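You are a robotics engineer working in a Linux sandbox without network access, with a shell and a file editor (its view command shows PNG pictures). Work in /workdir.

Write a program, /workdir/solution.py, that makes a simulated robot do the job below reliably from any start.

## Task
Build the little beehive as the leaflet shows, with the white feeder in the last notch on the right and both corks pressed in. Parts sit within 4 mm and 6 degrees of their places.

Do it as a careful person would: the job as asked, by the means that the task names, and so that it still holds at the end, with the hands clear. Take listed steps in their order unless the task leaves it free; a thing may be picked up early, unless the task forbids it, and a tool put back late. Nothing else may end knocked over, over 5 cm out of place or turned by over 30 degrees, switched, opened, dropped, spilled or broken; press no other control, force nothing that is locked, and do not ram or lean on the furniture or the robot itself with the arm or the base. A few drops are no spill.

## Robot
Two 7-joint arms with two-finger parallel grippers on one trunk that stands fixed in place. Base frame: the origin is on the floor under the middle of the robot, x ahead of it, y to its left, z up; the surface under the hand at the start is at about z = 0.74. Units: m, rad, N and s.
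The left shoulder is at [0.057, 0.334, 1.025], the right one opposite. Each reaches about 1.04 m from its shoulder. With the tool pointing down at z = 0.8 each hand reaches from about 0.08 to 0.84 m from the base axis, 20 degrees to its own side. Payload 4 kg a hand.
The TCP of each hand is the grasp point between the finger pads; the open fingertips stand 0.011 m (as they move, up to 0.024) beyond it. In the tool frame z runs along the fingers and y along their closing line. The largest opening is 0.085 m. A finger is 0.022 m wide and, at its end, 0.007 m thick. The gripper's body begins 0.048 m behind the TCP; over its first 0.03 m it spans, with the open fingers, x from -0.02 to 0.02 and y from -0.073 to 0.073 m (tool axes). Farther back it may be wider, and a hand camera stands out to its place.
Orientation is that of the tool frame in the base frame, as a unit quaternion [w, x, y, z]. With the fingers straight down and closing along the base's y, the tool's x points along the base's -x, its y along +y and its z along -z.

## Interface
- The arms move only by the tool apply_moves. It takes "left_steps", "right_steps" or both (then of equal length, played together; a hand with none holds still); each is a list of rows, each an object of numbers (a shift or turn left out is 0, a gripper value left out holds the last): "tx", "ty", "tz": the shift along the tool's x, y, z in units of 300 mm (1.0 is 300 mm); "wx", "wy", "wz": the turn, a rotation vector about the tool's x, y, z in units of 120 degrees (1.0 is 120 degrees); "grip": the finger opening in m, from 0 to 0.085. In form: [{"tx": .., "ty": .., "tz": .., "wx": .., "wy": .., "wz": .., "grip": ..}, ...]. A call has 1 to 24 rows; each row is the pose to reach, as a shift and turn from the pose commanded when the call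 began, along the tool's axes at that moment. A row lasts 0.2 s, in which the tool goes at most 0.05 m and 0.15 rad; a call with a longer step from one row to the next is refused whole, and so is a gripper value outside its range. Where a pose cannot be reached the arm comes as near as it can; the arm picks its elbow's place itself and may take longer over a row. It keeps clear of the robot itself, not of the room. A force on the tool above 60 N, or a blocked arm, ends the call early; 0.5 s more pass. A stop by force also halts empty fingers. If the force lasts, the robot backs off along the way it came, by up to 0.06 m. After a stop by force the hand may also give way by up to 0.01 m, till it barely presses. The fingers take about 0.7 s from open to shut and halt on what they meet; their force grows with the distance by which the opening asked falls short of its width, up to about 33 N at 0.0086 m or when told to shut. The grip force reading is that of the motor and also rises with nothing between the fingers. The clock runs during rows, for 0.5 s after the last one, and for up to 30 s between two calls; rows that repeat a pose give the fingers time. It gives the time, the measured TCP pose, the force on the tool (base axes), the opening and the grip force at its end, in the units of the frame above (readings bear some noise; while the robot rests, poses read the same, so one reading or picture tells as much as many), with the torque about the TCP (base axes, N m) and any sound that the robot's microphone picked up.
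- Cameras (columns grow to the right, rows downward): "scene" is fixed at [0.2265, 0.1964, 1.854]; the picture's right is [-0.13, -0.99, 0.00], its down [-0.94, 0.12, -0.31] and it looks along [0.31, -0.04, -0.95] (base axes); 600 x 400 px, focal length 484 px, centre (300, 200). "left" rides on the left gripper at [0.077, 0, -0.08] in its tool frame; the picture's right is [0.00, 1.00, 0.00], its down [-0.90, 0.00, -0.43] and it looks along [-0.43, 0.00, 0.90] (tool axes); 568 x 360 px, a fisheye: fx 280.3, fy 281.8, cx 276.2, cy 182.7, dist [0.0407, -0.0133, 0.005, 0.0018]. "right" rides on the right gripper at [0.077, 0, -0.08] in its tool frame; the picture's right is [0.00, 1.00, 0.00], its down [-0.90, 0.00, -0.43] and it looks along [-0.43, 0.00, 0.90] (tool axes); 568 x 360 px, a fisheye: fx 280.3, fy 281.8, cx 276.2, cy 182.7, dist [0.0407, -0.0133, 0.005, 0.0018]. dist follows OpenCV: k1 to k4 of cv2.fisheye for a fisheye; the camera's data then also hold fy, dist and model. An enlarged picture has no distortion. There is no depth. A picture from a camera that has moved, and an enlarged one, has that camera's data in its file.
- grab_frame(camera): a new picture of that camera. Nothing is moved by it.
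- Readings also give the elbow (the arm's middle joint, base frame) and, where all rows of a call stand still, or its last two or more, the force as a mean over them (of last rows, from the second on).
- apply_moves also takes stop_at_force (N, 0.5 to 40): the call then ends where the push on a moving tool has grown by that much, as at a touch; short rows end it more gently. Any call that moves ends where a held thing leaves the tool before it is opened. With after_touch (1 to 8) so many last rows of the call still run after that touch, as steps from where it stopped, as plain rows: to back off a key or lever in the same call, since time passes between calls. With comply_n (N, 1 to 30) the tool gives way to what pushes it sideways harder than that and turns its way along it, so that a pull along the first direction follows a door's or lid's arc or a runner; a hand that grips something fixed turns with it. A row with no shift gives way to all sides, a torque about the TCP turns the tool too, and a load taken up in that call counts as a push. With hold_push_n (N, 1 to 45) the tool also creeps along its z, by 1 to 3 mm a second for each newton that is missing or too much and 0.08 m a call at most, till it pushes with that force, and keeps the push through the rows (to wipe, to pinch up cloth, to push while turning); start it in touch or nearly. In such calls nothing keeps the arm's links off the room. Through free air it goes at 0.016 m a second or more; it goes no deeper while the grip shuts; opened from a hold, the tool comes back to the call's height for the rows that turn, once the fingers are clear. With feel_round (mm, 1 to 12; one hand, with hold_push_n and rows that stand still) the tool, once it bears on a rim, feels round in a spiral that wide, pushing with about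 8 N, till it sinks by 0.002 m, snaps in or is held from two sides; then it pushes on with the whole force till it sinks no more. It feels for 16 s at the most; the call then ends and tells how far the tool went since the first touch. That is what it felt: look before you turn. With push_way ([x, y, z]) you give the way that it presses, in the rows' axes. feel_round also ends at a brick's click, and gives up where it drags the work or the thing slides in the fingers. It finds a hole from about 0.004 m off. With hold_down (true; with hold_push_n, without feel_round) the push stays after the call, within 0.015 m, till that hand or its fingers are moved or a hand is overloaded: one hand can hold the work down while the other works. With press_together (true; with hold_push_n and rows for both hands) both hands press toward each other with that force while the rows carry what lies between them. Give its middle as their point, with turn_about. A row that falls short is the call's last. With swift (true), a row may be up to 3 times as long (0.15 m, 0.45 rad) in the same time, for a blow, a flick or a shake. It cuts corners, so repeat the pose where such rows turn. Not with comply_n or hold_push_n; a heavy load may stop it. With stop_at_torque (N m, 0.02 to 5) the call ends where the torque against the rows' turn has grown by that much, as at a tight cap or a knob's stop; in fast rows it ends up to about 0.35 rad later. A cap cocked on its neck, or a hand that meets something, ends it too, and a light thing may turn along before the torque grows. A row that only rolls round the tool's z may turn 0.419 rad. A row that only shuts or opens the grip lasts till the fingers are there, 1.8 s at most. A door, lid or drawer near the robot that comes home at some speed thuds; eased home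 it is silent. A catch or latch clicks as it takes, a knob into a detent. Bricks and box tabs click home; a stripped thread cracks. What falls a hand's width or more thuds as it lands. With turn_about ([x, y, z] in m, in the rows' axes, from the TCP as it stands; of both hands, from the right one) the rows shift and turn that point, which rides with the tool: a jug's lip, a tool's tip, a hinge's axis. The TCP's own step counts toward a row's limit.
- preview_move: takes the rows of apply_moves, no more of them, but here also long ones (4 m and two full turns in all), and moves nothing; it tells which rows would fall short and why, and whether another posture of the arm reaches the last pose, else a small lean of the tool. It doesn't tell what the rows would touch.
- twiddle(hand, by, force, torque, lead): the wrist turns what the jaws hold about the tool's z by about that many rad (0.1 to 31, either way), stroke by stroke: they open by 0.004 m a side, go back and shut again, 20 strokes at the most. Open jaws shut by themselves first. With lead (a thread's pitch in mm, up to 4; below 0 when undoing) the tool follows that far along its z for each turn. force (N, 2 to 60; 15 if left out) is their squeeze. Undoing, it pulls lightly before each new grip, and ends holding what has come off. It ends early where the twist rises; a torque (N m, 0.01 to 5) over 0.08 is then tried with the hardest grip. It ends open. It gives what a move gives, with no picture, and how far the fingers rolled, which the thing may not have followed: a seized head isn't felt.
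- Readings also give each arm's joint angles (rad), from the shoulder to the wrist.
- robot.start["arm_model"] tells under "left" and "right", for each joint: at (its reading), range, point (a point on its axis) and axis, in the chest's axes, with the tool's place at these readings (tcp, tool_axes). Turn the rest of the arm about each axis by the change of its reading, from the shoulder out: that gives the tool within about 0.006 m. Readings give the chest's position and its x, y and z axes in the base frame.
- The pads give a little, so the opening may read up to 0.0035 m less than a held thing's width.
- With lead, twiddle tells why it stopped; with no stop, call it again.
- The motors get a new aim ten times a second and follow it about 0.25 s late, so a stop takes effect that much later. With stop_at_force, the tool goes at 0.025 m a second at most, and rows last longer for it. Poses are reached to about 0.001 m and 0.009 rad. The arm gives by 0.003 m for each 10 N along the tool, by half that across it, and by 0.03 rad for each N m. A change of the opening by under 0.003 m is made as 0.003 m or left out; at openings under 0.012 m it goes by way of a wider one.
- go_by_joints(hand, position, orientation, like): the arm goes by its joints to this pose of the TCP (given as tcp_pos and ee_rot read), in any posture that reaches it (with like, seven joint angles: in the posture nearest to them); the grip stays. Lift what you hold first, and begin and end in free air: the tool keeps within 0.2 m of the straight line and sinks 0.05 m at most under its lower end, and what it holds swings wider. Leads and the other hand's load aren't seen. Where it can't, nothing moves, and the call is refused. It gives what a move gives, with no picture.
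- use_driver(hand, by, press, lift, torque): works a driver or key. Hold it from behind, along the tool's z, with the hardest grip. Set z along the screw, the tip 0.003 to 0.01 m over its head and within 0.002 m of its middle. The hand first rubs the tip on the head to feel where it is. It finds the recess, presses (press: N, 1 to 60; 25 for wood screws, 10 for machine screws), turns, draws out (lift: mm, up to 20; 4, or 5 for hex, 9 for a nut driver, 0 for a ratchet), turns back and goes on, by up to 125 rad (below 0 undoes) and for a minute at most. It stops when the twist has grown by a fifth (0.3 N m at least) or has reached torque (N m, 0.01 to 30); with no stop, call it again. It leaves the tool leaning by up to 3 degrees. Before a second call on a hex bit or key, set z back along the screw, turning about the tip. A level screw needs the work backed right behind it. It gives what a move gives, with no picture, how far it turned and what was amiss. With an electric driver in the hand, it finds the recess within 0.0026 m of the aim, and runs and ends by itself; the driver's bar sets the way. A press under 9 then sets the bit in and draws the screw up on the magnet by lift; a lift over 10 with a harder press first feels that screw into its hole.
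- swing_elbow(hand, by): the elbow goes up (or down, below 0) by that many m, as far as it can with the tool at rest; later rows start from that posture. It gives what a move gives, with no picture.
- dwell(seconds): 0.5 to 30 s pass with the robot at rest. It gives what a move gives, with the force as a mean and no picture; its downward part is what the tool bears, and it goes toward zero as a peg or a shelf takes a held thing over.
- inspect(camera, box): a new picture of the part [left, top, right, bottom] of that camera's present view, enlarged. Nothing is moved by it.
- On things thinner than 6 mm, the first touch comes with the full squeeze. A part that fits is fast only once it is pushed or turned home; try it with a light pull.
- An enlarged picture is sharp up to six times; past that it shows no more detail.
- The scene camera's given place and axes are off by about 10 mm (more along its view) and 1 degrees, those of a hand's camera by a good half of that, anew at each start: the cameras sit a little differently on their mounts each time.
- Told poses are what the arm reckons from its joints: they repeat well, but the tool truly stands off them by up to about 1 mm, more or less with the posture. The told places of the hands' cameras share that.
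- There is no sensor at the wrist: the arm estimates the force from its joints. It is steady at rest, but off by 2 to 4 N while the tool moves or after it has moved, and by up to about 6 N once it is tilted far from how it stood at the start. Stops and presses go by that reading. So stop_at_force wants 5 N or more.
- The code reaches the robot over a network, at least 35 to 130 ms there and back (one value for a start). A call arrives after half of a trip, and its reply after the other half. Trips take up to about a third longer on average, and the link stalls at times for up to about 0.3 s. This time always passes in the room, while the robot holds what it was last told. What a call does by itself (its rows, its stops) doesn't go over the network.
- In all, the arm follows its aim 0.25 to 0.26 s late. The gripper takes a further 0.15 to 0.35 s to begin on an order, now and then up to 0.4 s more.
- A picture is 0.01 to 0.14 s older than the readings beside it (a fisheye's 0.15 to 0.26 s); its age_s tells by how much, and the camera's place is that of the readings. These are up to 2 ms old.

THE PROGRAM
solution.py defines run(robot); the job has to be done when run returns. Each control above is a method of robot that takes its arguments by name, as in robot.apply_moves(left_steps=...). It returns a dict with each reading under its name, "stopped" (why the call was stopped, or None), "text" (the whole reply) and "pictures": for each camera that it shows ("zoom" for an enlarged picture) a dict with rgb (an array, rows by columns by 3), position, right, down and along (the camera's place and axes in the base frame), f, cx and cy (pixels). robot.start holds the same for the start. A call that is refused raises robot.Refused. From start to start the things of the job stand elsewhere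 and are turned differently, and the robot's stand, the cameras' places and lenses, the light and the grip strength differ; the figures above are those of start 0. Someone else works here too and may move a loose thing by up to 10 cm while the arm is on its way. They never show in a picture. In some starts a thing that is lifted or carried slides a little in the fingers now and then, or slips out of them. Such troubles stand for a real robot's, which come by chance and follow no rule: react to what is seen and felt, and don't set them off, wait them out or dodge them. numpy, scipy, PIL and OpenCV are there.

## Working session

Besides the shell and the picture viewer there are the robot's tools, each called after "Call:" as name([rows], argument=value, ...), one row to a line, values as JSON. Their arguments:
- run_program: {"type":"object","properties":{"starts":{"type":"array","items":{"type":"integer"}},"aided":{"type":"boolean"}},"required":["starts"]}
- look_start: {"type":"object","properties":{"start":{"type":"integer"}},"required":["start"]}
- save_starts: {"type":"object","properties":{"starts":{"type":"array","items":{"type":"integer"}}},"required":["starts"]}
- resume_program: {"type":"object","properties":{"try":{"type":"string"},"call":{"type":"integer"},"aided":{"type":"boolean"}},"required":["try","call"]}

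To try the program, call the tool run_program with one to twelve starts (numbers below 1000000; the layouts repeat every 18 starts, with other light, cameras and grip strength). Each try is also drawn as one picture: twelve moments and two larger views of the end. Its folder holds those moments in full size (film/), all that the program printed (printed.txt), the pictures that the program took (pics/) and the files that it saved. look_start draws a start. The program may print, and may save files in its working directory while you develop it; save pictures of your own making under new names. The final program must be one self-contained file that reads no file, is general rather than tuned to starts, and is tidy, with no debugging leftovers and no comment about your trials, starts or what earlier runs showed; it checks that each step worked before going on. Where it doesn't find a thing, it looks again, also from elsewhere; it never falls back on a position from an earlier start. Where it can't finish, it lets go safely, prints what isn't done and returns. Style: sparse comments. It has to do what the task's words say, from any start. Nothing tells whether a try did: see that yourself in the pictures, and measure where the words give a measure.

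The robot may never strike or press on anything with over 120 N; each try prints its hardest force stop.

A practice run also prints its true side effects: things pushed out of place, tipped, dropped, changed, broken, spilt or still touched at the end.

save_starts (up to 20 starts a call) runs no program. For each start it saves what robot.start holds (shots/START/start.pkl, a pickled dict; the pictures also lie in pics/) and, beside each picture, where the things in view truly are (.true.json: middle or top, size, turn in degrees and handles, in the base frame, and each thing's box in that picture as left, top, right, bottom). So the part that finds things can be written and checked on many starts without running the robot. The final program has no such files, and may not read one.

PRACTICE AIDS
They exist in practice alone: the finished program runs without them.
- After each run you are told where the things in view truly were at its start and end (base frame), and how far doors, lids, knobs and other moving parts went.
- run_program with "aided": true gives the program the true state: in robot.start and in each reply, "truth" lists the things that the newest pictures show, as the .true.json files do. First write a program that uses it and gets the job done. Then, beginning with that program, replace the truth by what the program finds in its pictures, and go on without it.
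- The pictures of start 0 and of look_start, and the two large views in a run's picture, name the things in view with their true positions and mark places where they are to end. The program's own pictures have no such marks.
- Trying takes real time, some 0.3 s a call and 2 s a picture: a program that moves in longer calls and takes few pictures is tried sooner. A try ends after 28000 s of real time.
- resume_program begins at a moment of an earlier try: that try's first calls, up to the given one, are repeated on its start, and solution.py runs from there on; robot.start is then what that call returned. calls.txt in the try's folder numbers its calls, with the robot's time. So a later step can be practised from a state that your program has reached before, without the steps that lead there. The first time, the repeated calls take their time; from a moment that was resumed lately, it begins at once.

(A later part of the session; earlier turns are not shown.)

```bash
cd /workdir; cat src/f_bench.py src/g_plan.py
```

```text
# ---------------------------------------------------------------- the bench

LOOKOUTS = {"left": ((0.2, 0.62), (0.5, 0.62), (0.74, 0.52), (0.76, 0.28), (0.52, 0.4), (0.33, 0.36), (0.22, 0.12),
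                     (0.42, 0.08), (0.62, 0.12)),
            "right": ((0.28, -0.54), (0.56, -0.5), (0.46, -0.3), (0.28, -0.16), (0.66, -0.14))}
TABLE_TOP = Body("table", pose(EZ * TABLE), Shape(block(OTHER, (-300, 1300), 1000, (-100, 0)), pitch=0))
OPEN = 0.085


class Bench:
    """The two arms, and what their cameras have shown of the things on the table."""

    def __init__(self, robot):
        readings = dict(robot.start)
        self.arms = [Arm(robot, readings, name) for name in HANDS]
        self.things, self.hive, self.spots, self.recounted = [], [], [], False
        self.clutter = TABLE_TOP.put(pose(EZ * (TABLE + 0.16)))

    def other(self, arm):
        return self.arms[arm is self.arms[0]]

    def loose(self, kind):
        return [b for b in self.things if b.kind == kind and b not in self.hive]

    def without(self, *bodies):
        return [b for b in self.things if b not in bodies]

    def robot_parts(self, arm):
        other = self.other(arm)
        return [arm.column, other.column, *other.bodies(other.rest)]

    def park(self, arm):
        if np.abs(arm.joints - arm.rest)[:6].max() > 0.45:
            arm.travel(arm.forward(arm.rest)[0], [TABLE_TOP, self.clutter, *self.things])

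    def go(self, arm, T, part=None):
        self.park(self.other(arm))
        load = part and part.put(inv(arm.pose) @ part.T)
        arm.travel(T, [TABLE_TOP, self.clutter, *self.robot_parts(arm), *self.without(part)], load)

    def look(self, arm):
        return arm.look(self.other(arm).bodies(self.other(arm).joints))

    def look_from(self, arm, spots):
        views = []
        for spot in spots:
            eye = np.array([*spot, 1.2])
            R = arm.facing(eye, 0.35)
            T = pose(eye - R @ LENS, R)
            if arm.solve(T) is not None and room(hand_at(T, OPEN), [self.clutter, *self.robot_parts(arm)]) > 0.04:
                self.go(arm, T)
                views.append(self.look(arm))
        return views

    def rolled_views(self, arm, floor):
        R = arm.facing(floor[:3, 3], 0.25)
        q = arm.solve(pose(floor[:3, 3] - 0.25 * R[:, 2], R))
        views = []
        for q[6] in (2.1, 0.7, -0.7, -2.1):
            self.go(arm, arm.forward(q)[0])
            views.append(self.look(arm))
        return views

    def survey(self):
        """Calibrates both cameras on the floor and finds everything on the table."""
        views, floor = [], None
        for arm in self.arms:
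            for shift in ((0, 0), (0.04, -0.06), (-0.03, 0.06)):
                own = self.look_from(arm, np.add(LOOKOUTS[arm.name], shift))
                arm.camera.balance([v.rgb for v in own])
                floor = find_floor(own) if floor is None else floor
                rolled = [] if floor is None else self.rolled_views(arm, floor)
                floor = calibrate(arm.camera, rolled, own, floor) if rolled else None
                keep("camera", arm.name, arm.camera.mount, arm.camera.cast, floor)  # DEV
                if floor is not None:
                    break
            else:
                raise Trouble("the floor was not found")
            views += own + rolled
        search_all(views, self.things)
        self.hive = self.loose("floor")
        if self.missing():
            views = self.recount(views=views)
        self.clutter, self.spots = survey_ground(views, self.things)
        keep("ground", list(zip(self.clutter.shape.lo, self.clutter.shape.hi, self.clutter.shape.colours)), self.spots)  # DEV

    def missing(self):
        return [kind for kind, count in COUNTS.items() if sum(b.kind == kind for b in self.things) < count]

    def forget_absent(self, views):
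        """Drops the loose things that the pictures show not to be where they were."""
        gone = [b for b in self.without(*self.hive) if absent(b, views, self.without(b))]
        note("absent", [b.kind for b in gone]) if gone else None  # DEV
        self.things = self.without(*gone)
        return gone

    def find_hive(self, views):
        if not self.hive:
            return
        whole, rest = joined(self.hive), self.without(*self.hive)
        if absent(whole, views, rest) or len(best_views(whole, views, rest, 3)) == 3:
            found = [whole] if settle(whole, views, rest).quality > SEEN else search("floor", 1, views, rest, whole.shape)
            if found:
                carry(self.hive, found[0].T)

    def audit(self, views):
        """Strikes parts that have been knocked out of their places off the hive's list."""
        for part in self.hive[1:]:
            others = self.without(part)
            shown = best_views(part, views, others, 3)
            if len(shown) < 3 or quality(part, shown, others) > SEEN:
                continue
            seen = settle(part.put(part.T), views, others, 1.5, True)
            note("audit", part.kind, quality(part, shown, others), seen.quality, gap(seen.T, part.T))  # DEV
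            if seen.quality > SURE and apart(seen.T, part.T, 0.0035, 0.07) and not clashes(seen, others):
                part.T = seen.T
                self.hive.remove(part)
            elif part.kind in ("post", "cork") and absent(part, shown, others):
                self.hive.remove(part)
                self.things.remove(part)

    def measure_hive(self, arm, tool):
        """Measures the hive with an empty hand, for a part that will hide it."""
        self.go(arm, backed(tool, 0.04))
        whole = joined(self.hive)
        if settle(whole, [self.look(arm)], self.without(*self.hive), 0.3).quality < SEEN - 0.1:
            self.recount(whole.middle)
            raise Trouble("the hive is not where it was")
        note("hive", whole.quality, *shown(whole.T, self.hive[0].T))  # DEV
        carry(self.hive, whole.T)

    def find_anew(self, part, near=None, *poses):
        self.things, self.hive = self.without(part), [b for b in self.hive if b is not part]
        self.recount(part.middle if near is None else near, hints=[part, *map(part.put, poses)])

    def recount(self, near=None, views=(), hints=()):
        """Looks anew for what has moved or is missing: round a point first, then from all over."""
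        rounds = [[(arm, np.add(LOOKOUTS[arm.name], shift)) for arm in self.arms] for shift in ((0.04, 0.07), (-0.04, -0.07))]
        if near is not None:
            ring = near[:2] + np.array([(-0.16, 0), (-0.03, 0.14), (0.1, 0.02), (-0.03, -0.14), (-0.02, 0)])
            rounds.insert(0, [(self.arms[int(near[1] < -0.05)], ring)])
        views, self.recounted = list(views), True
        for arm, spots in itertools.chain(*rounds):
            views += self.look_from(arm, spots)
            self.forget_absent(views)
            self.find_hive(views)
            search_all(views, self.things, self.hive, hints)
            self.hive = self.hive or self.loose("floor")
            if not self.missing():
                self.audit(views)
            note("recount", self.missing())  # DEV
            keep("scene", [(b.kind, b.T) for b in self.things])  # DEV
            if not self.missing():
                break
        return views


# ---------------------------------------------------------------- choosing grasps and places

HOVER, ROUGH, AWKWARD = 0.09, 4, 11
DEPTHS = {"floor": 0, "screen": 6, "post": 14, "side": 120, "back": 120, "front": 120, "gate": 33.5, "frame": 100, "feeder": 100,
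          "roof": 24, "cork": 8}
SLOTS = {"screen": ("floor", 2, [at(0, 0, 20)]),
         "post": ("floor", 1, [at(97 * a, 68 * b, DECK, k * PI / 2) for k, (a, b) in enumerate(CORNERS)]),
         "side": ("floor", 2, [at(x, 0, DECK, PI / 2) for x in (100, -100)]),
         "back": ("floor", 2, [at(0, 71, DECK)]),
         "front": ("floor", 1, [at(0, -71, DECK)]),
         "gate": ("front", 1, [at(0, -6.4, 0)]),
         "frame": ("floor", 2, [at(x, 0, DECK + 99.5) for x in NOTCHES[:-1]]),
         "feeder": ("floor", 2, [at(NOTCHES[-1], 0, DECK + 99.5)]),
         "roof": ("floor", 2, [at(0, 0, 122)]),
         "cork": ("roof", 4, [at(70 * s, 34 * s, 26) for s in (1, -1)])}
BERTHS = [*(("strip", "post", at(x, 0, 30) @ pose(R=R), 14) for x in STRIP_SOCKETS for R in spins(4)),
          *(("strip", "gate", at(STRIP_SLOT, 0, 5, a) @ at(0, 1.55), 25) for a in (PI / 2, -PI / 2)),
          *(("rack", "gate", at(x, y, 7, a) @ at(0, 4.6) @ turn(EX * 0.26), 24)
            for x in (45, -45) for y in (-75, -25, 25, 75) for a in (0, PI)),
          *((holder, kind, T @ pose(R=R), 24 if kind in WALLS else 90)
            for holder, kind, T in HOLDS if kind in WALLS + HANGERS for R in spins(2))]

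Hold = namedtuple("Hold", "cost opening joints")
Job = namedtuple("Job", "cost arm grasp part place take leave")


class Grasp:
    """A tool pose in a part's frame; a rough grasp sits on edges and only serves to move the part over the table."""

    def __init__(self, T, width, cost):
        self.T, self.width, self.cost, self.rough = T, width, cost, cost >= ROUGH
        self.from_behind = abs(T[0, 1]) > 0.9 and apply(T, LENS)[1] > -0.02


def pinches(point, across, width, depth, tilts, cost=0.0, base=None):
    """Grasps that close across a point, reaching depth beyond it, or down to just short of a base plane through it."""
    found = []
    for tilt, sign in itertools.product(tilts, (1, -1)):
        y, z = sign * across, rot(across * np.radians(tilt)) @ -EZ
        tip = np.array(point) + depth * z
        if base is not None:
            tip += (2 + 10.5 * norm(np.cross(z, base)) - depth * z @ base) * base
        found.append(Grasp(pose(tip * MM - fingertip(width * MM) * z, np.c_[np.cross(y, z), y, z]), width * MM, cost))
    return found


@lru_cache(None)
def grasps(kind):
    steep, aslant = (-30, -15, 0, 15, 30), [s * a for a in (40, 50, 60, 75, 90, 105, 120, 135) for s in (1, -1)]
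    if kind == "post":
        found = [g for across, side in ((EX, EY), (EY, EX)) for g in pinches(98 * EZ + 2 * side, across, 30, 14, steep)
                 + pinches(95 * EZ, across, 30, 4, aslant, 0.3) + pinches(55 * EZ, across, 30, 4, aslant, 0.5)]
        for twist in np.radians((12, 25, 65, 78, 102, 115, 155, 168)):
            found += pinches(58 * EZ, rot(EZ * twist)[0], 40, 0, (-115, -90, -65, 65, 90, 115), ROUGH)
    elif kind == "gate":
        found = (pinches((0, -3.1, 59), EX, 17.8, 8, range(10, 130, 10), 0, -EY)
                 + [g for y, z, tilt in ((-6.5, 59, 5), (-3.5, 62, 0), (-5, 62, -5), (-7, 62, -10))
                    for g in pinches((0, y, z), EX, 17.8, 8, [tilt], 0.5, -EY)])
        for grasp in found:
            grasp.cost += 0.7 * grasp.from_behind
        found += (pinches((0, -1.5, 56), EX, 45, 5, range(-130, 50, 10), 0.5)
                  + pinches((0, -1.5, 26), EX, 45, 4.5, (-74,), 1.5)
                  + pinches((0, -8.8, 59), EY, 17.6, 7, (*steep, *aslant), 0.3)
                  + [g for s in (1, -1) for g in pinches((14 * s, -1.5, 37), EY, 3.1, 6, s * np.arange(50, 130, 10), 1)])
    elif kind == "cork":
        found = [g for R in spins(6, PI) for g in pinches(9 * EZ, R[0], 30, 7, (*steep, -45, 45), 0, EZ)]
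        found += pinches(21.8 * EZ, EX, 30, 7, (-125, -135, -145), 0.5, -EZ)
        found += pinches(15.5 * EZ, EX, 30, 5, aslant[1::2], 0.5)
    elif kind in WALLS:
        found = [g for z, depth, cost in ((78, 14, 0), (60, 14, 0.3), (85, 10, 0.5))
                 for g in pinches(z * EZ, EY, 12, depth, steep, cost)]
        for s in (1, -1):
            end = s * (SHAPES[kind].half[0] / MM - 18)
            found += (pinches((-15 * s, 0, 90), EY, 12, 8, (40 * s, 45 * s))
                      + pinches((end, 0, 78), EY, 12, 10, s * np.array([0, 20, 40, 55, 70]), 1.5))
        for x in () if kind == "side" else (-28, 0, 28):
            found += [g for s in (1, -1) for g in pinches((x, 6 * s, 100), EX, 14.4, 5.5, (-35 * s, -45 * s), 2)]
    elif kind == "floor":
        found = pinches((0, 57.75, 14), EY, 62.5, 9, steep)
        found += [g for s in (1, -1) for g in pinches((82 * s, 0, 14), EX, 72, 9, steep, 0.5)]
    elif kind in HANGERS:
        found = (pinches(0.5 * EZ, EX, 11.8, 9, steep, 0, EZ) + pinches(0.5 * EZ, EX, 11.8, 9, (-60, -45, 45, 60), 1.5, EZ)
                 + pinches(0.5 * EZ, EY, 31.6, 7, (*steep, -60, -45, 45, 60), 2, EZ)
                 + [g for s in (1, -1) for g in pinches((0, 55 * s, -4.5), EX, 22, 8, s * np.array([-25, -45, -65]), 2.5)])
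    else:
        height, width = (34.5, 16) if kind == "roof" else (3.9, 11)
        found = pinches(height * EZ, EY, width, 9, steep, 0, EZ)
    part = Body(kind, np.eye(4))
    hands = [hand_at(grasp.T, grasp.width + 8 * MM) for grasp in found]
    return [grasp for grasp, hand in zip(found, hands) if min(room(hand, [part]), room(part, [hand])) > MM]


class Place:
    """Where a part is set down, in its host's frame, and the offsets (mm) at which it pauses on the way in."""

    def __init__(self, host, local, depth, stops=None, lean=np.zeros(3), fall=0):
        self.host, self.local, self.lean, self.fall = host, at(z=fall) @ local, lean, fall
        self.stops = np.array(stops or [(0, 0, depth + more) for more in (30, 9, 3)]) * MM - fall * MM * EZ

    def aim(self, offset=(0, 0, 0)):
        T = self.host.T @ pose(offset) @ self.local
        return pose(T[:3, 3], rot(self.lean * max(0, 1 + (offset[2] - self.stops[0, 2]) / 0.06)) @ T[:3, :3])

    def rest(self, kind):
        """The part's pose once it is let go: the gate leans over in the rack's wide slots."""
        return self.aim() @ (at(0, 2.3) @ turn(EX * 0.18) if (kind, self.host.kind) == ("gate", "rack") else at(z=-self.fall))


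def empty_slots(kind, hive):
    """For each slot of a kind that is still empty, the ways in which a part may sit in it."""
    holder, turns, poses = SLOTS[kind]
    host, slots = next(b for b in hive if b.kind == holder), []
    for T in poses:
        stops, falls = None, [0]
        if kind == "gate":
            # A hand that reaches over the wall has to let the gate slide the last bit.
            stops, falls = [(0, -18, 65), (0, -4, 46), (0, 1.2, 37)], [0, 16]
        elif kind in HANGERS:
            inward = -2 * round(T[0, 3] / 0.1)
            stops = [(inward, 0, 125), (inward, 0, 38), (inward / 2, 0, 22), (0, 0, 13)]
        # Over a far slot, a flat part leans toward the robot, or the wrist would be out of reach.
        along, point = (host.T @ T)[:3, :2] @ [kind in WALLS, kind in HANGERS], (host.T @ T)[:3, 3] * [1, 1, 0]
        lean = along * (along @ np.cross(unit(point), EZ)) * np.interp(norm(point), (0.66, 0.72), (0, 0.07))
        if kind == "gate":
            lean = 0.12 * host.T[:3, 0]
        if all(gap(host.T @ T, b.T)[0] > 0.012 for b in hive if b.kind == kind):
            slots.append([Place(host, T @ pose(R=R), DEPTHS[kind], stops, lean, fall) for R in spins(turns) for fall in falls])
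    return slots


def stations(bench, part, things):
    """Places among the things where a part can be set down to be taken anew."""
    places, others = [], [bench.clutter, *things]
    for (holder, kind, T, depth), host in itertools.product(BERTHS, things):
        if (holder, kind) == (host.kind, part.kind) and room(part.put(host.T @ T), [b for b in things if b is not host]) > 0.012:
            places.append(Place(host, T, depth))
    if part.kind in WALLS + HANGERS:
        return places
    rests = resting(part.shape, [R @ stable(part) for R in spins(8)])
    taken = np.full((1, 3), 9.0)
    spots = [(spot, clearance(spot[None], np.zeros(1), others, 0.15)) for spot in bench.spots]
    for count, liking in ((5, 0), (7, 6)):
        for spot, free in sorted(spots, key=lambda s: norm(s[0][:2] - [0.45, part.middle[1]]) - liking * s[1]):
            if len(taken) <= count and free > 0.04 and np.linalg.norm(taken - spot, axis=1).min() > 0.08:
                poses = [T for T in (shifted(T, spot * [1, 1, 0]) for T in rests) if room(part.put(T), others) > 0.02]
                places += [Place(TABLE_TOP, inv(TABLE_TOP.T) @ T, 2) for T in poses]
                taken = np.vstack([taken, spot]) if poses else taken
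    return places


def stable(part):
    """The nearest way in which the part can rest on the bare table; a cork on its head goes onto its side."""
    R = part.T[:3, :3]
    sides = {"post": [EX, -EX, EY, -EY], "cork": [EY] * int(R[2, 2] < 0.3)}.get(part.kind, [])
    ups = np.array([rest[2, :3] for rest in usual_rests(part.kind, part.shape)] + sides)
    up = R @ ups[np.argmax(ups @ R[2])]
    return rot(unit(np.cross(up, EZ)) * np.arccos(min(up[2], 1))) @ R


def holds(bench, kind, T, rise, things, among=None, top=None):
    """How each arm and grasp can reach a part at a pose and lift it."""
    found, rooms = {}, {}
    obstacles, robot_parts = [TABLE_TOP, bench.clutter, *things], lru_cache(None)(bench.robot_parts)
    for arm, grasp in itertools.product(bench.arms, grasps(kind)) if among is None else among:
        tool = T @ grasp.T
        if tool[2, 2] > -0.3:
            continue
        way = [tool, backed(tool, HOVER), shifted(tool, rise * EZ) if top is None else top @ grasp.T]
        joints = list(itertools.takewhile(lambda q: q is not None, map(arm.solve, way)))
        if len(joints) < 3 or np.ptp(joints, axis=0).max() > 0.9 or np.abs(joints)[:, 5].min() < 0.25:
            continue
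        if grasp not in rooms:
            rooms[grasp] = finger_room(way, grasp.width, obstacles)
        margin, opening = rooms[grasp]
        if margin > 0.4 * MM and all(room(hand_at(P, OPEN), robot_parts(arm)) > 0.022 for P in way):
            spare = min((joints - arm.limits[:, 0]).min(), (arm.limits[:, 1] - joints).min(), np.min(joints, 0)[3] - 0.24)
            cost = grasp.cost + 2 * (1 + tool[2, 2]) + 0.006 / (margin + MM) + 0.06 / spare
            found[arm, grasp] = Hold(cost, opening, joints[0])
    return found


def finger_room(way, width, obstacles):
    """The hand's least clearance on its way in and out, and the opening that leaves the most."""
    tool, hover, lifted = way
    most = min(room(hand_at(T, width), obstacles, 0.012) for T in (tool, between(tool, lifted, 0.5), lifted))
    best = (0, 0)
    if most > 0 and room(hand_at(hover, OPEN), obstacles) > 0.01:
        for spare in (0.024, 0.016, 0.01, 0.007, 0.004):
            if spare / 2 > best[0] < most:
                hands = [hand_at(backed(tool, far), width + spare) for far in (0, 0.02, 0.05)]
                best = max(best, (min(room(hand, obstacles, min(most, spare / 2)) for hand in hands), width + spare))
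    return best


def least_cost(found):
    return min((hold.cost for hold in found.values()), default=99)


def cheapest(jobs):
    return min(filter(None, jobs), key=lambda job: job.cost, default=None)


def pair_up(part, takes, place, leaves):
    return [Job(take.cost + leaves[key].cost + 0.05 * norm(take.joints - leaves[key].joints), *key, part, place,
                take.opening, leaves[key].opening) for key, take in takes.items() if key in leaves]


def lift_of(part):
    """How far a part has to rise to come clear of what it stands in."""
    return 0.045 if part.kind in WALLS and part.bottom < TABLE + 0.015 else DEPTHS[part.kind] * MM + 0.02


def reach(bench, kind, place, things, among=None):
    found = holds(bench, kind, place.aim(), 0, things, among, place.aim(place.stops[0]))
    # To a camera behind the gate, the front wall hides its rails.
    blind = 9 * (place.host.kind == "front")
    return {(arm, grasp): hold._replace(cost=hold.cost + blind * grasp.from_behind + 0.1 * place.fall)
            for (arm, grasp), hold in found.items() if place.host is TABLE_TOP or not grasp.rough}


def plan(bench, parts, slots):
    """The next carry toward filling one of the slots."""
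    astray = [part for part in parts if any(gap(part.T, slot[0].aim())[0] < 0.02 for slot in slots)]
    kind, parts = parts[0].kind, astray or parts
    for part in parts:
        if kind == "cork" and part.T[2, 2] < -0.9:
            alike = [part.T @ pose(R=R) for R in spins(12)]
            part.T = max(alike, key=lambda T: len(holds(bench, kind, T, 0, bench.without(part))))
    takes = {part: holds(bench, kind, part.T, lift_of(part), bench.without(part)) for part in parts}
    staying = bench.without(*(parts if len(parts) == 1 else astray))
    leaves = {place: reach(bench, kind, place, staying) for slot in slots for place in slot}
    jobs = [[cheapest(job for place in slot for job in pair_up(part, takes[part], place, leaves[place])) for slot in slots]
            for part in parts]
    costs = np.array([[job.cost if job else 99 for job in row] for row in jobs])
    direct = cheapest(jobs[i][j] for i, j in zip(*linear_sum_assignment(costs)))
    if direct and direct.cost < AWKWARD:
        return direct
    return cheapest([direct, *(detour(bench, part, takes[part], leaves.values(), bench.without(part)) for part in parts)])


def detour(bench, part, takes, leaves, later):
    """A carry to a station from which the part can go on; later are the things that will stand around by then."""
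    def remaining(places):
        found = {place: holds(bench, part.kind, place.rest(part.kind), lift_of(part), later, onward) for place in places}
        return {place: min(hold.cost + onward[key] for key, hold in found[place].items()) for place in places if found[place]}
    if not takes:
        return None
    now, onward, best = bench.without(part), {}, None
    first, further = ([p for p in stations(bench, part, things) if apart(p.rest(part.kind), part.T, 0.01, 0.3)]
                      for things in (now, later))
    for key, hold in itertools.chain(*(found.items() for found in leaves)):
        onward[key] = min(hold.cost, onward.get(key, np.inf))
    for fair in (AWKWARD + 2, 99, 99):
        for place, cost in remaining(first).items():
            jobs = pair_up(part, takes, place, reach(bench, part.kind, place, now, takes))
            best = cheapest([best, *(job._replace(cost=job.cost + cost) for job in jobs)])
        if best and best.cost < fair:
            break
        costs, onward = remaining(further), {}
        for place in sorted(costs, key=costs.get)[:14]:
            for key, hold in reach(bench, part.kind, place, later).items():
                onward[key] = min(hold.cost + costs[place], onward.get(key, np.inf))
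    return best
```

```bash
cd /workdir; cat src/d_find.py src/a_base.py
```

```text
# ---------------------------------------------------------------- finding the things

COUNTS = {"floor": 1, "roof": 1, "screen": 1, "stand": 1, "feeder": 1, "frame": 5, "front": 1, "rack": 1, "back": 1,
          "side": 2, "strip": 1, "gate": 1, "post": 4, "cork": 2}
WALLS, HANGERS, FIXTURES = ("side", "back", "front"), ("frame", "feeder"), ("stand", "rack", "strip")
HOLDS = [*(("stand", kind, at(x, 0, 96)) for kind in HANGERS for x in range(-100, 101, 40)),
         *(("rack", kind, at(0, y, 6)) for kind in WALLS for y in (-75, -25, 25, 75)),
         *(("strip", "post", at(x, 0, 30)) for x in STRIP_SOCKETS),
         ("strip", "gate", at(STRIP_SLOT - 1.55, 0, 5, PI / 2))]
LEVEL = (0.005, 0.005, 0.001, 0.004, 0.004, 0.05)
FREE = (0.005, 0.005, 0.005, 0.08, 0.08, 0.08)
CLOSE, SEEN, SURE = 0.4, 0.48, 0.66


def spins(count, span=2 * PI, tilt=(0, 0, 0)):
    return [rot(EZ * span * k / count) @ rot(tilt) for k in range(count)]


def resting(shape, rotations, height=0):
    return [pose(np.r_[-(R @ shape.middle)[:2], TABLE + height * MM - (shape.corners @ R[2]).min()], R) for R in rotations]


def usual_rests(kind, shape):
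    rotations = {"post": spins(6, PI / 2) + spins(30, PI, EX * PI / 2), "cork": spins(1), "floor": spins(90),
                 "gate": spins(24, tilt=-EX * PI / 2) + spins(24, tilt=EX * 1.29) + spins(24, tilt=EY * PI / 2),
                 "stand": spins(90)}.get(kind, spins(45, PI))
    return resting(shape, rotations, 6 if kind in WALLS else 16 if kind in HANGERS else 0)


def odd_rests(kind, shape):
    if kind == "cork":
        tumbles = spins(1) + spins(12, tilt=EX) + spins(12, tilt=EX * PI / 2) + spins(1, tilt=EX * PI)
        return resting(shape, tumbles) + resting(shape, spins(1), RIDGE)
    if kind not in ("post", "gate"):
        return []
    leans = [R @ roll for tilt in np.arange(0.17, 1.6, 0.17) for R in spins(int(30 * np.sin(tilt)), tilt=EX * tilt)
             for roll in (spins(2, PI / 2) if kind == "post" else spins(2))]
    return resting(shape, leans) + resting(shape, spins(30, tilt=EX * PI / 2), DECK)


def guesses(kind, known):
    """Poses that follow from a known holder, or from the things in it."""
    return ([b.T @ T for holder, part, T in HOLDS if part == kind for b in known if b.kind == holder]
            + [levelled(b.T @ inv(T))
               for holder, part, T in HOLDS if holder == kind != "strip" for b in known if b.kind == part])


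def look_alikes(body):
    """Poses in which the body has much the same outline."""
    def about(R, *point):
        return at(*point) @ pose(R=R) @ inv(at(*point))
    flip = rot(EX * PI)
    if body.kind == "post":
        turns = [F @ pose(R=R) for F in (np.eye(4), about(flip, 0, 0, 60), about(flip, 0, 0, 53)) for R in spins(4)]
    elif body.kind == "gate":
        turns = [about(F @ R, 0, -1.5, 34) for F in (np.eye(3), flip) for R in spins(2)]
    elif body.kind == "side":
        turns = [about(flip if body.T[2, 2] < 0 else np.eye(3), 0, 0, 50)]
    elif body.kind in WALLS and body.T[2, 2] < 0.9:
        turns = [about(F @ R, 0, 0, 50) for F in (np.eye(3), flip) for R in spins(1 + (body.kind == "front"))]
    else:
        turns = [pose(R=R) for R in spins(2 if body.kind in ("floor", "front", "strip", "stand") else 1)]
    return [shifted(body.T @ T, EZ * (body.bottom - body.put(body.T @ T).bottom)) for T in turns]


def belief_in(body, free=False):
    if free:
        return Belief(body, FREE)
    if body.kind in WALLS:
        return Belief(body, (0.005, 0.005, 0.001, 0.08, 0.004, 0.05), body.T[:3, :3], body.T[:3, 3])
    return Belief(body, (0.005, 0.005, 0.001, 0.02, 0.02, 0.08) if body.kind in ("post", "gate") else LEVEL)


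def nearby(body, others, far=0.12):
    return [b for b in others if b is not body and norm(b.middle - body.middle) < b.shape.radius + body.shape.radius + far]


def telltale(body, views, others):
    """How well the pictures bear out the landing board, which tells the floor's front from its back."""
    if body.kind != "floor":
        return 0.0
    points = apply(body.T, SHAPES["floor"].face[SHAPES["floor"].tint == YELLOW])
    votes = np.concatenate([v.tinted(points[None], YELLOW)[0][v.sees(points, [body, *others])] for v in views])
    return (votes - 0.3).sum() / (len(votes) + 10)


def first_tries(body, free):
    """Poses to start a fit from, where one start can lead astray."""
    if body.kind == "cork":
        place = np.r_[body.middle[:2], body.bottom - TABLE]
        return [body.T] + [shifted(T, place) for T in odd_rests("cork", body.shape)[:-1]] * free
    twist = 0.07 * EX if body.kind in WALLS else 0.5 * EZ if free or body.kind == "post" and body.T[2, 2] > 0.9 else None
    return [body.T] if twist is None else [body.T, body.T @ turn(twist), body.T @ turn(-twist)]


def unrolled(T, before):
    """A round body's pose, rolled so that its x axis is level, or as it was before if the body stands on end."""
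    z = T[:3, 2]
    x = unit(np.cross(EZ if abs(z[2]) < 0.94 else before[:3, 1], z))
    return pose(T[:3, 3], np.c_[x, np.cross(z, x), z])


def settle(body, views, others, wide=1.0, free=False):
    """Brings a rough pose onto the pictures, and picks the best of its look-alikes."""
    near = nearby(body, others)
    views = best_views(body, views, near, 5)
    shift, swing = wide * max(0.004, 0.06 * body.shape.radius), wide * np.clip(0.006 / body.shape.radius, 0.05, 0.15)
    spread = np.array([shift, shift, 0, 0.07 * (body.kind in WALLS), 0, swing])
    if free:
        spread = np.array([shift, shift, shift, swing, swing, 0.25])
    elif body.kind == "post" and body.T[2, 2] > 0.9:
        spread[5] = 0.25
    trials = {}
    for start in first_tries(body, free):
        if any(trial.quality > SURE + 0.06 for trial in trials):
            break
        rough, axes = body.put(start), start[:3, :3] if free else rot(EZ * yaw_of(start))
        polish(rough, views, near, spread, axes, first=900)
        poses = look_alikes(rough) if quality(rough, views, near) > 0.2 else []
        for trial in map(body.put, poses):
            if len(poses) > 1:
                polish(trial, views, near, 0.4 * spread, axes, rounds=3)
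            fit([belief_in(trial, free)], views, near, (2.5, 1.5, 1.2))
            marks = evidence(trial, views, near)
            trial.quality = marks.sum() / (len(marks) + 8)
            trials[trial] = (marks + 0.4 * telltale(trial, views, near) - 0.4).sum()
    best = max(trials, key=lambda t: (t.quality > CLOSE, trials[t]), default=body.put(body.T))
    body.T, body.quality = unrolled(best.T, body.T) if body.kind == "cork" else best.T, best.quality
    if free and body.kind == "cork" and body.T[2, 2] > 0.75 and body.bottom < TABLE + 0.012:
        # On the table, a cork cannot stay slightly tilted.
        body.T = levelled(pose(body.middle, body.T[:3, :3]))
        return settle(body, views, others, 0.6)
    return body


def absent(body, views, others):
    """Whether the pictures show other colours where the body should be."""
    votes = [view.tinted(apply(body.T, body.shape.face[None, rows]), body.shape.tint[rows])[0]
             for view in views for rows in [view.faces_of(body, others)] if len(rows) > 15]
    return bool(votes) and np.concatenate(votes).mean() < 0.5 and quality(body, views, others) < 0.25


def clashes(body, others):
    points = thin(body.shape.face - 0.002 * body.shape.normal, 150)
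    points = apply(body.T, points[points[:, 2] > 0.01] if body.kind == "cork" else points)
    for other in nearby(body, others, 0):
        local = apply(inv(other.T), points)
        alike = other.kind == body.kind or {other.kind, body.kind} <= {*WALLS} or {other.kind, body.kind} <= {*HANGERS}
        if alike and (np.abs(local - other.shape.middle) < other.shape.half).all(1).mean() > 0.15:
            return True
        if other.shape.inside(local).mean() > 0.15:
            return True
    return body.bottom < TABLE - 0.005


def fallen(kind, views, known):
    """The likeliest poses of a part that may have come to rest anyhow."""
    shape = SHAPES[kind]
    poses = Wireframe(views, known, np.bitwise_or.reduce(shape.tint)).propose(shape, 400)
    trials = list(itertools.islice((Body(kind, T) for T in poses if not clashes(Body(kind, T), known)), 50))
    for trial in trials:
        near = nearby(trial, known)
        trial.quality = quality(trial, best_views(trial, views, near, 3), near)
    best = []
    for trial in sorted(trials, key=lambda t: -t.quality):
        if trial.quality > 0.25 and all(norm(trial.middle - other.middle) > 3 * MM for other in best):
            best.append(trial)
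    return [trial.T for trial in best[:6]]


def search(kind, count, views, known, shape=None, hints=()):
    """Finds up to count more things of a kind among the known ones."""
    shape, trials = shape or SHAPES[kind], []

    def chosen(least):
        found = []
        for trial in sorted(trials, key=lambda t: -t.quality):
            if trial.quality > least and len(found) < count and not clashes(trial, found):
                found.append(trial)
        return found

    def attempt(poses, wide=1.0, free=False):
        for T in poses:
            trial, others = Body(kind, T, shape), known + chosen(SURE)
            if len(chosen(SURE)) < count and not clashes(trial, others if wide < 1 else chosen(SURE)):
                if not clashes(settle(trial, views, others, wide, free), others):
                    trials.append(trial)
    attempt([b.T for b in hints if b.kind == kind] + guesses(kind, known), 0.6)
    for rests, free in ((usual_rests(kind, shape), False), (odd_rests(kind, shape), True)):
        if rests and len(chosen(SURE)) < count:
            space = ColourSpace(views, known + chosen(SURE), set(shape.tint.tolist()))
            attempt(space.propose(shape, rests, 2 * (count - len(chosen(SURE))) + 3), free=free)
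    if len(chosen(SEEN + 0.08)) < count and kind not in ("floor", "cork", *FIXTURES):
        attempt(fallen(kind, views, known + chosen(SEEN + 0.08)), 0.6, True)
    note("search", kind, [round(float(t.quality), 2) for t in trials if t.quality])  # DEV
    return chosen(SEEN)


def align(views, known, built):
    """Evens out the arms' small errors between the pictures."""
    sure = [belief_in(b) for b in known if b.quality > SEEN and b.kind not in ("post", "gate") and b not in built]
    fit(sure, views, known, (3, 2, 1.5, 1.2), {view: (0.0015, 0.003) for view in views})


def search_all(views, known, built=(), hints=()):
    """Adds what the pictures show of the missing things to the known ones."""
    def missing(kind):
        return COUNTS[kind] - sum(b.kind == kind for b in known)
    for kind in [*COUNTS, "rack", "stand", *WALLS, *HANGERS]:
        if kind == "stand" and missing(kind) and missing("frame") == 5 and missing("feeder"):
            hung = [Body("frame" if x < 100 else "feeder", at(x, 0, 96)) for x in range(-100, 101, 40)]
            load = [Body(kind, np.eye(4)), *hung]
            for stand in search(kind, 1, views, known, Group(load)):
                carry(load, stand.T)
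                known += load
                for body in hung:
                    if settle(body, views, known, 0.3).quality < SEEN:
                        known.remove(body)
        if kind in ("front", "gate"):
            align(views, known, built)
        if missing(kind):
            known += search(kind, missing(kind), views, known, hints=hints)


def survey_ground(views, known):
    """Blocks round whatever else stands on or behind the table, and spots well inside the table's rim."""
    space = ColourSpace(views, known, {TOP, ANY}, 0.008)
    solid = (space.share[TOP][:5].mean(0) < 0.22) & (space.share[ANY][:5].min(0) > 0.5) & (space.inland > 0.01)
    for body in known:
        local = apply(inv(body.T), space.spots(solid)) - body.shape.middle
        solid[solid] = (np.abs(local) > body.shape.half + 0.015).any(1)
    patches, count = ndimage.label(ndimage.binary_closing(ndimage.binary_opening(solid, np.ones((3, 3))), np.ones((7, 7))))
    boxes = block(OTHER, (space.spots(space.inland > 0)[:, 0].max() / MM + 10, 1400), 1000, (0, 350))
    for k in range(count):
        x, y, _ = space.spots(patches == k + 1).T / MM
        if np.ptp(y) < 220 or x.min() < np.median([b.middle[0] for b in known]) + 0.1:
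            boxes += block(OTHER, (x.min() - 15, x.max() + 15), (y.min() - 15, y.max() + 15), (0, 150))
            continue
        # The wide one is the leaflet, which leans back.
        for row, step in itertools.product(np.arange(y.min(), y.max() + 30, 60), range(5)):
            foot = x[np.abs(y - row) < 40].min()
            boxes += block(OTHER, (foot + 30 * step, 1400), around(row, 30), (0, 55 * (step + 1)))
    lattice = np.zeros(solid.shape, bool)
    lattice[::4, ::4] = True
    return Body("clutter", pose(EZ * TABLE), Shape(boxes, pitch=0)), space.spots(lattice & (space.inland > 0.08))


def floor_in(view, T):
    """The floor's pose in the camera's own frame, if this picture shows it well."""
    body = Body("floor", T)
    if view.sees(apply(T, thin(body.shape.face, 80)), []).mean() < 0.55:
        return None
    polish(body, [view], [], [0.009, 0.009, 0.004, 0, 0, 0.03], rounds=6, first=900)
    fit([Belief(body, [0.02] * 6)], [view], reaches=(4, 3, 2, 1.5, 1, 1))
    return inv(view.T) @ body.T if quality(body, [view]) > 0.55 else None


def find_floor(views):
    """A rough pose of the floor, from pictures whose cameras are not yet calibrated."""
    for T in ColourSpace(views, [], {WOOD, YELLOW}).propose(SHAPES["floor"], usual_rests("floor", SHAPES["floor"]), 3):
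        for view in best_views(Body("floor", T), views, [], 3):
            seen = floor_in(view, T)
            if seen is not None:
                return max(look_alikes(Body("floor", view.T @ seen)), key=lambda P: telltale(Body("floor", P), views, []))
    return None


def calibrate(camera, rolled, others, floor):
    """Learns the camera's mount from pictures of the floor; those in rolled differ only by a roll of the wrist."""
    rolled, others = ([(v.told, T) for v in group for T in [floor_in(v, floor)] if T is not None]
                      for group in (rolled, others))
    if len(rolled) < 2:
        return None

    def unpack(x):
        return (pose(x[:3], rot(x[3:6])), pose([x[6], x[7], TABLE], rot(EZ * x[8])), pose(x[9:12], rot(x[12:])))

    def misfit(x):
        mount, place, sag = unpack(x)
        errors = [x[:6] / 0.01, x[9:] / np.repeat([0.001, 0.003], 3)]
        for group, seen_at, doubt in ((rolled, place @ sag, (0.0002, 0.0015)), (others, place, (0.0015, 0.004))):
            for told, T in group:
                D = inv(seen_at) @ told @ mount @ T
                errors.append(np.r_[D[:3, 3], rotvec(D)] / np.repeat(doubt, 3))
        return np.concatenate(errors)
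    start = np.r_[np.zeros(6), floor[:2, 3], yaw_of(floor), np.zeros(6)]
    result = least_squares(misfit, start, loss="soft_l1", x_scale=0.001)
    camera.mount, place, _ = unpack(result.x)
    note("calibrated", len(rolled), len(others), (result.x * 1000).round(1), result.fun.std().round(2))  # DEV
    return place


"""Builds the little beehive: finds the parts by fitting their shapes to pictures and sets them in one by one."""
import contextlib
import itertools
import time
from collections import Counter, namedtuple
from functools import cached_property, lru_cache

import cv2
import numpy as np
from numpy.linalg import inv
from scipy import ndimage
from scipy.optimize import least_squares, linear_sum_assignment
from scipy.spatial import cKDTree
from scipy.spatial.transform import Rotation

MM = 0.001
PI = np.pi
TABLE = 0.74
HANDS = ("left", "right")
EX, EY, EZ = np.eye(3)


# ---------------------------------------------------------------- poses

def pose(p=(0, 0, 0), R=None):
    T = np.eye(4)
    T[:3, 3] = p
    if R is not None:
        T[:3, :3] = R
    return T


def rot(v):
    return cv2.Rodrigues(np.asarray(v, float))[0]


def rotvec(R):
    return Rotation.from_matrix(R[:3, :3]).as_rotvec()


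def at(x=0.0, y=0.0, z=0.0, yaw=0.0):
    """A pose given in millimetres."""
    return pose(np.array([x, y, z]) * MM, rot(EZ * yaw))


def turn(v):
    return pose(R=rot(v))


def apply(T, points):
    return points @ T[:3, :3].T + T[:3, 3]


def shifted(T, d):
    return pose(T[:3, 3] + d, T[:3, :3])


def nudged(T, step, pivot):
    R = rot(step[3:])
    return pose(R @ (T[:3, 3] - pivot) + pivot + step[:3], R @ T[:3, :3])


def norm(v):
    return float(np.linalg.norm(v))


def unit(v):
    return v / (np.linalg.norm(v, axis=-1, keepdims=True) + 1e-12)


def gap(A, B):
    return norm(A[:3, 3] - B[:3, 3]), norm(rotvec(A[:3, :3].T @ B[:3, :3]))


def apart(A, B, far, angle):
    return bool(np.any(np.greater(gap(A, B), (far, angle))))


def yaw_of(T):
    return np.arctan2(T[1, 0], T[0, 0])


def levelled(T):
    return pose([*T[:2, 3], TABLE], rot(EZ * yaw_of(T)))


def along_line(a, b):
    """A pose at one point with its z axis toward another."""
    z = unit(b - a)
    x = unit(np.cross(EY + 0.01 * EX, z))
    return pose(a, np.c_[x, np.cross(z, x), z])


def thin(rows, count):
    return rows if len(rows) <= count else rows[np.random.default_rng(0).permutation(len(rows))[:count]]


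def segment_distance(p, a, b):
    t = np.clip((p - a) @ (b - a) / ((b - a) @ (b - a) + 1e-12), 0, 1)
    return np.linalg.norm(p - a - t[..., None] * (b - a), axis=-1)
```

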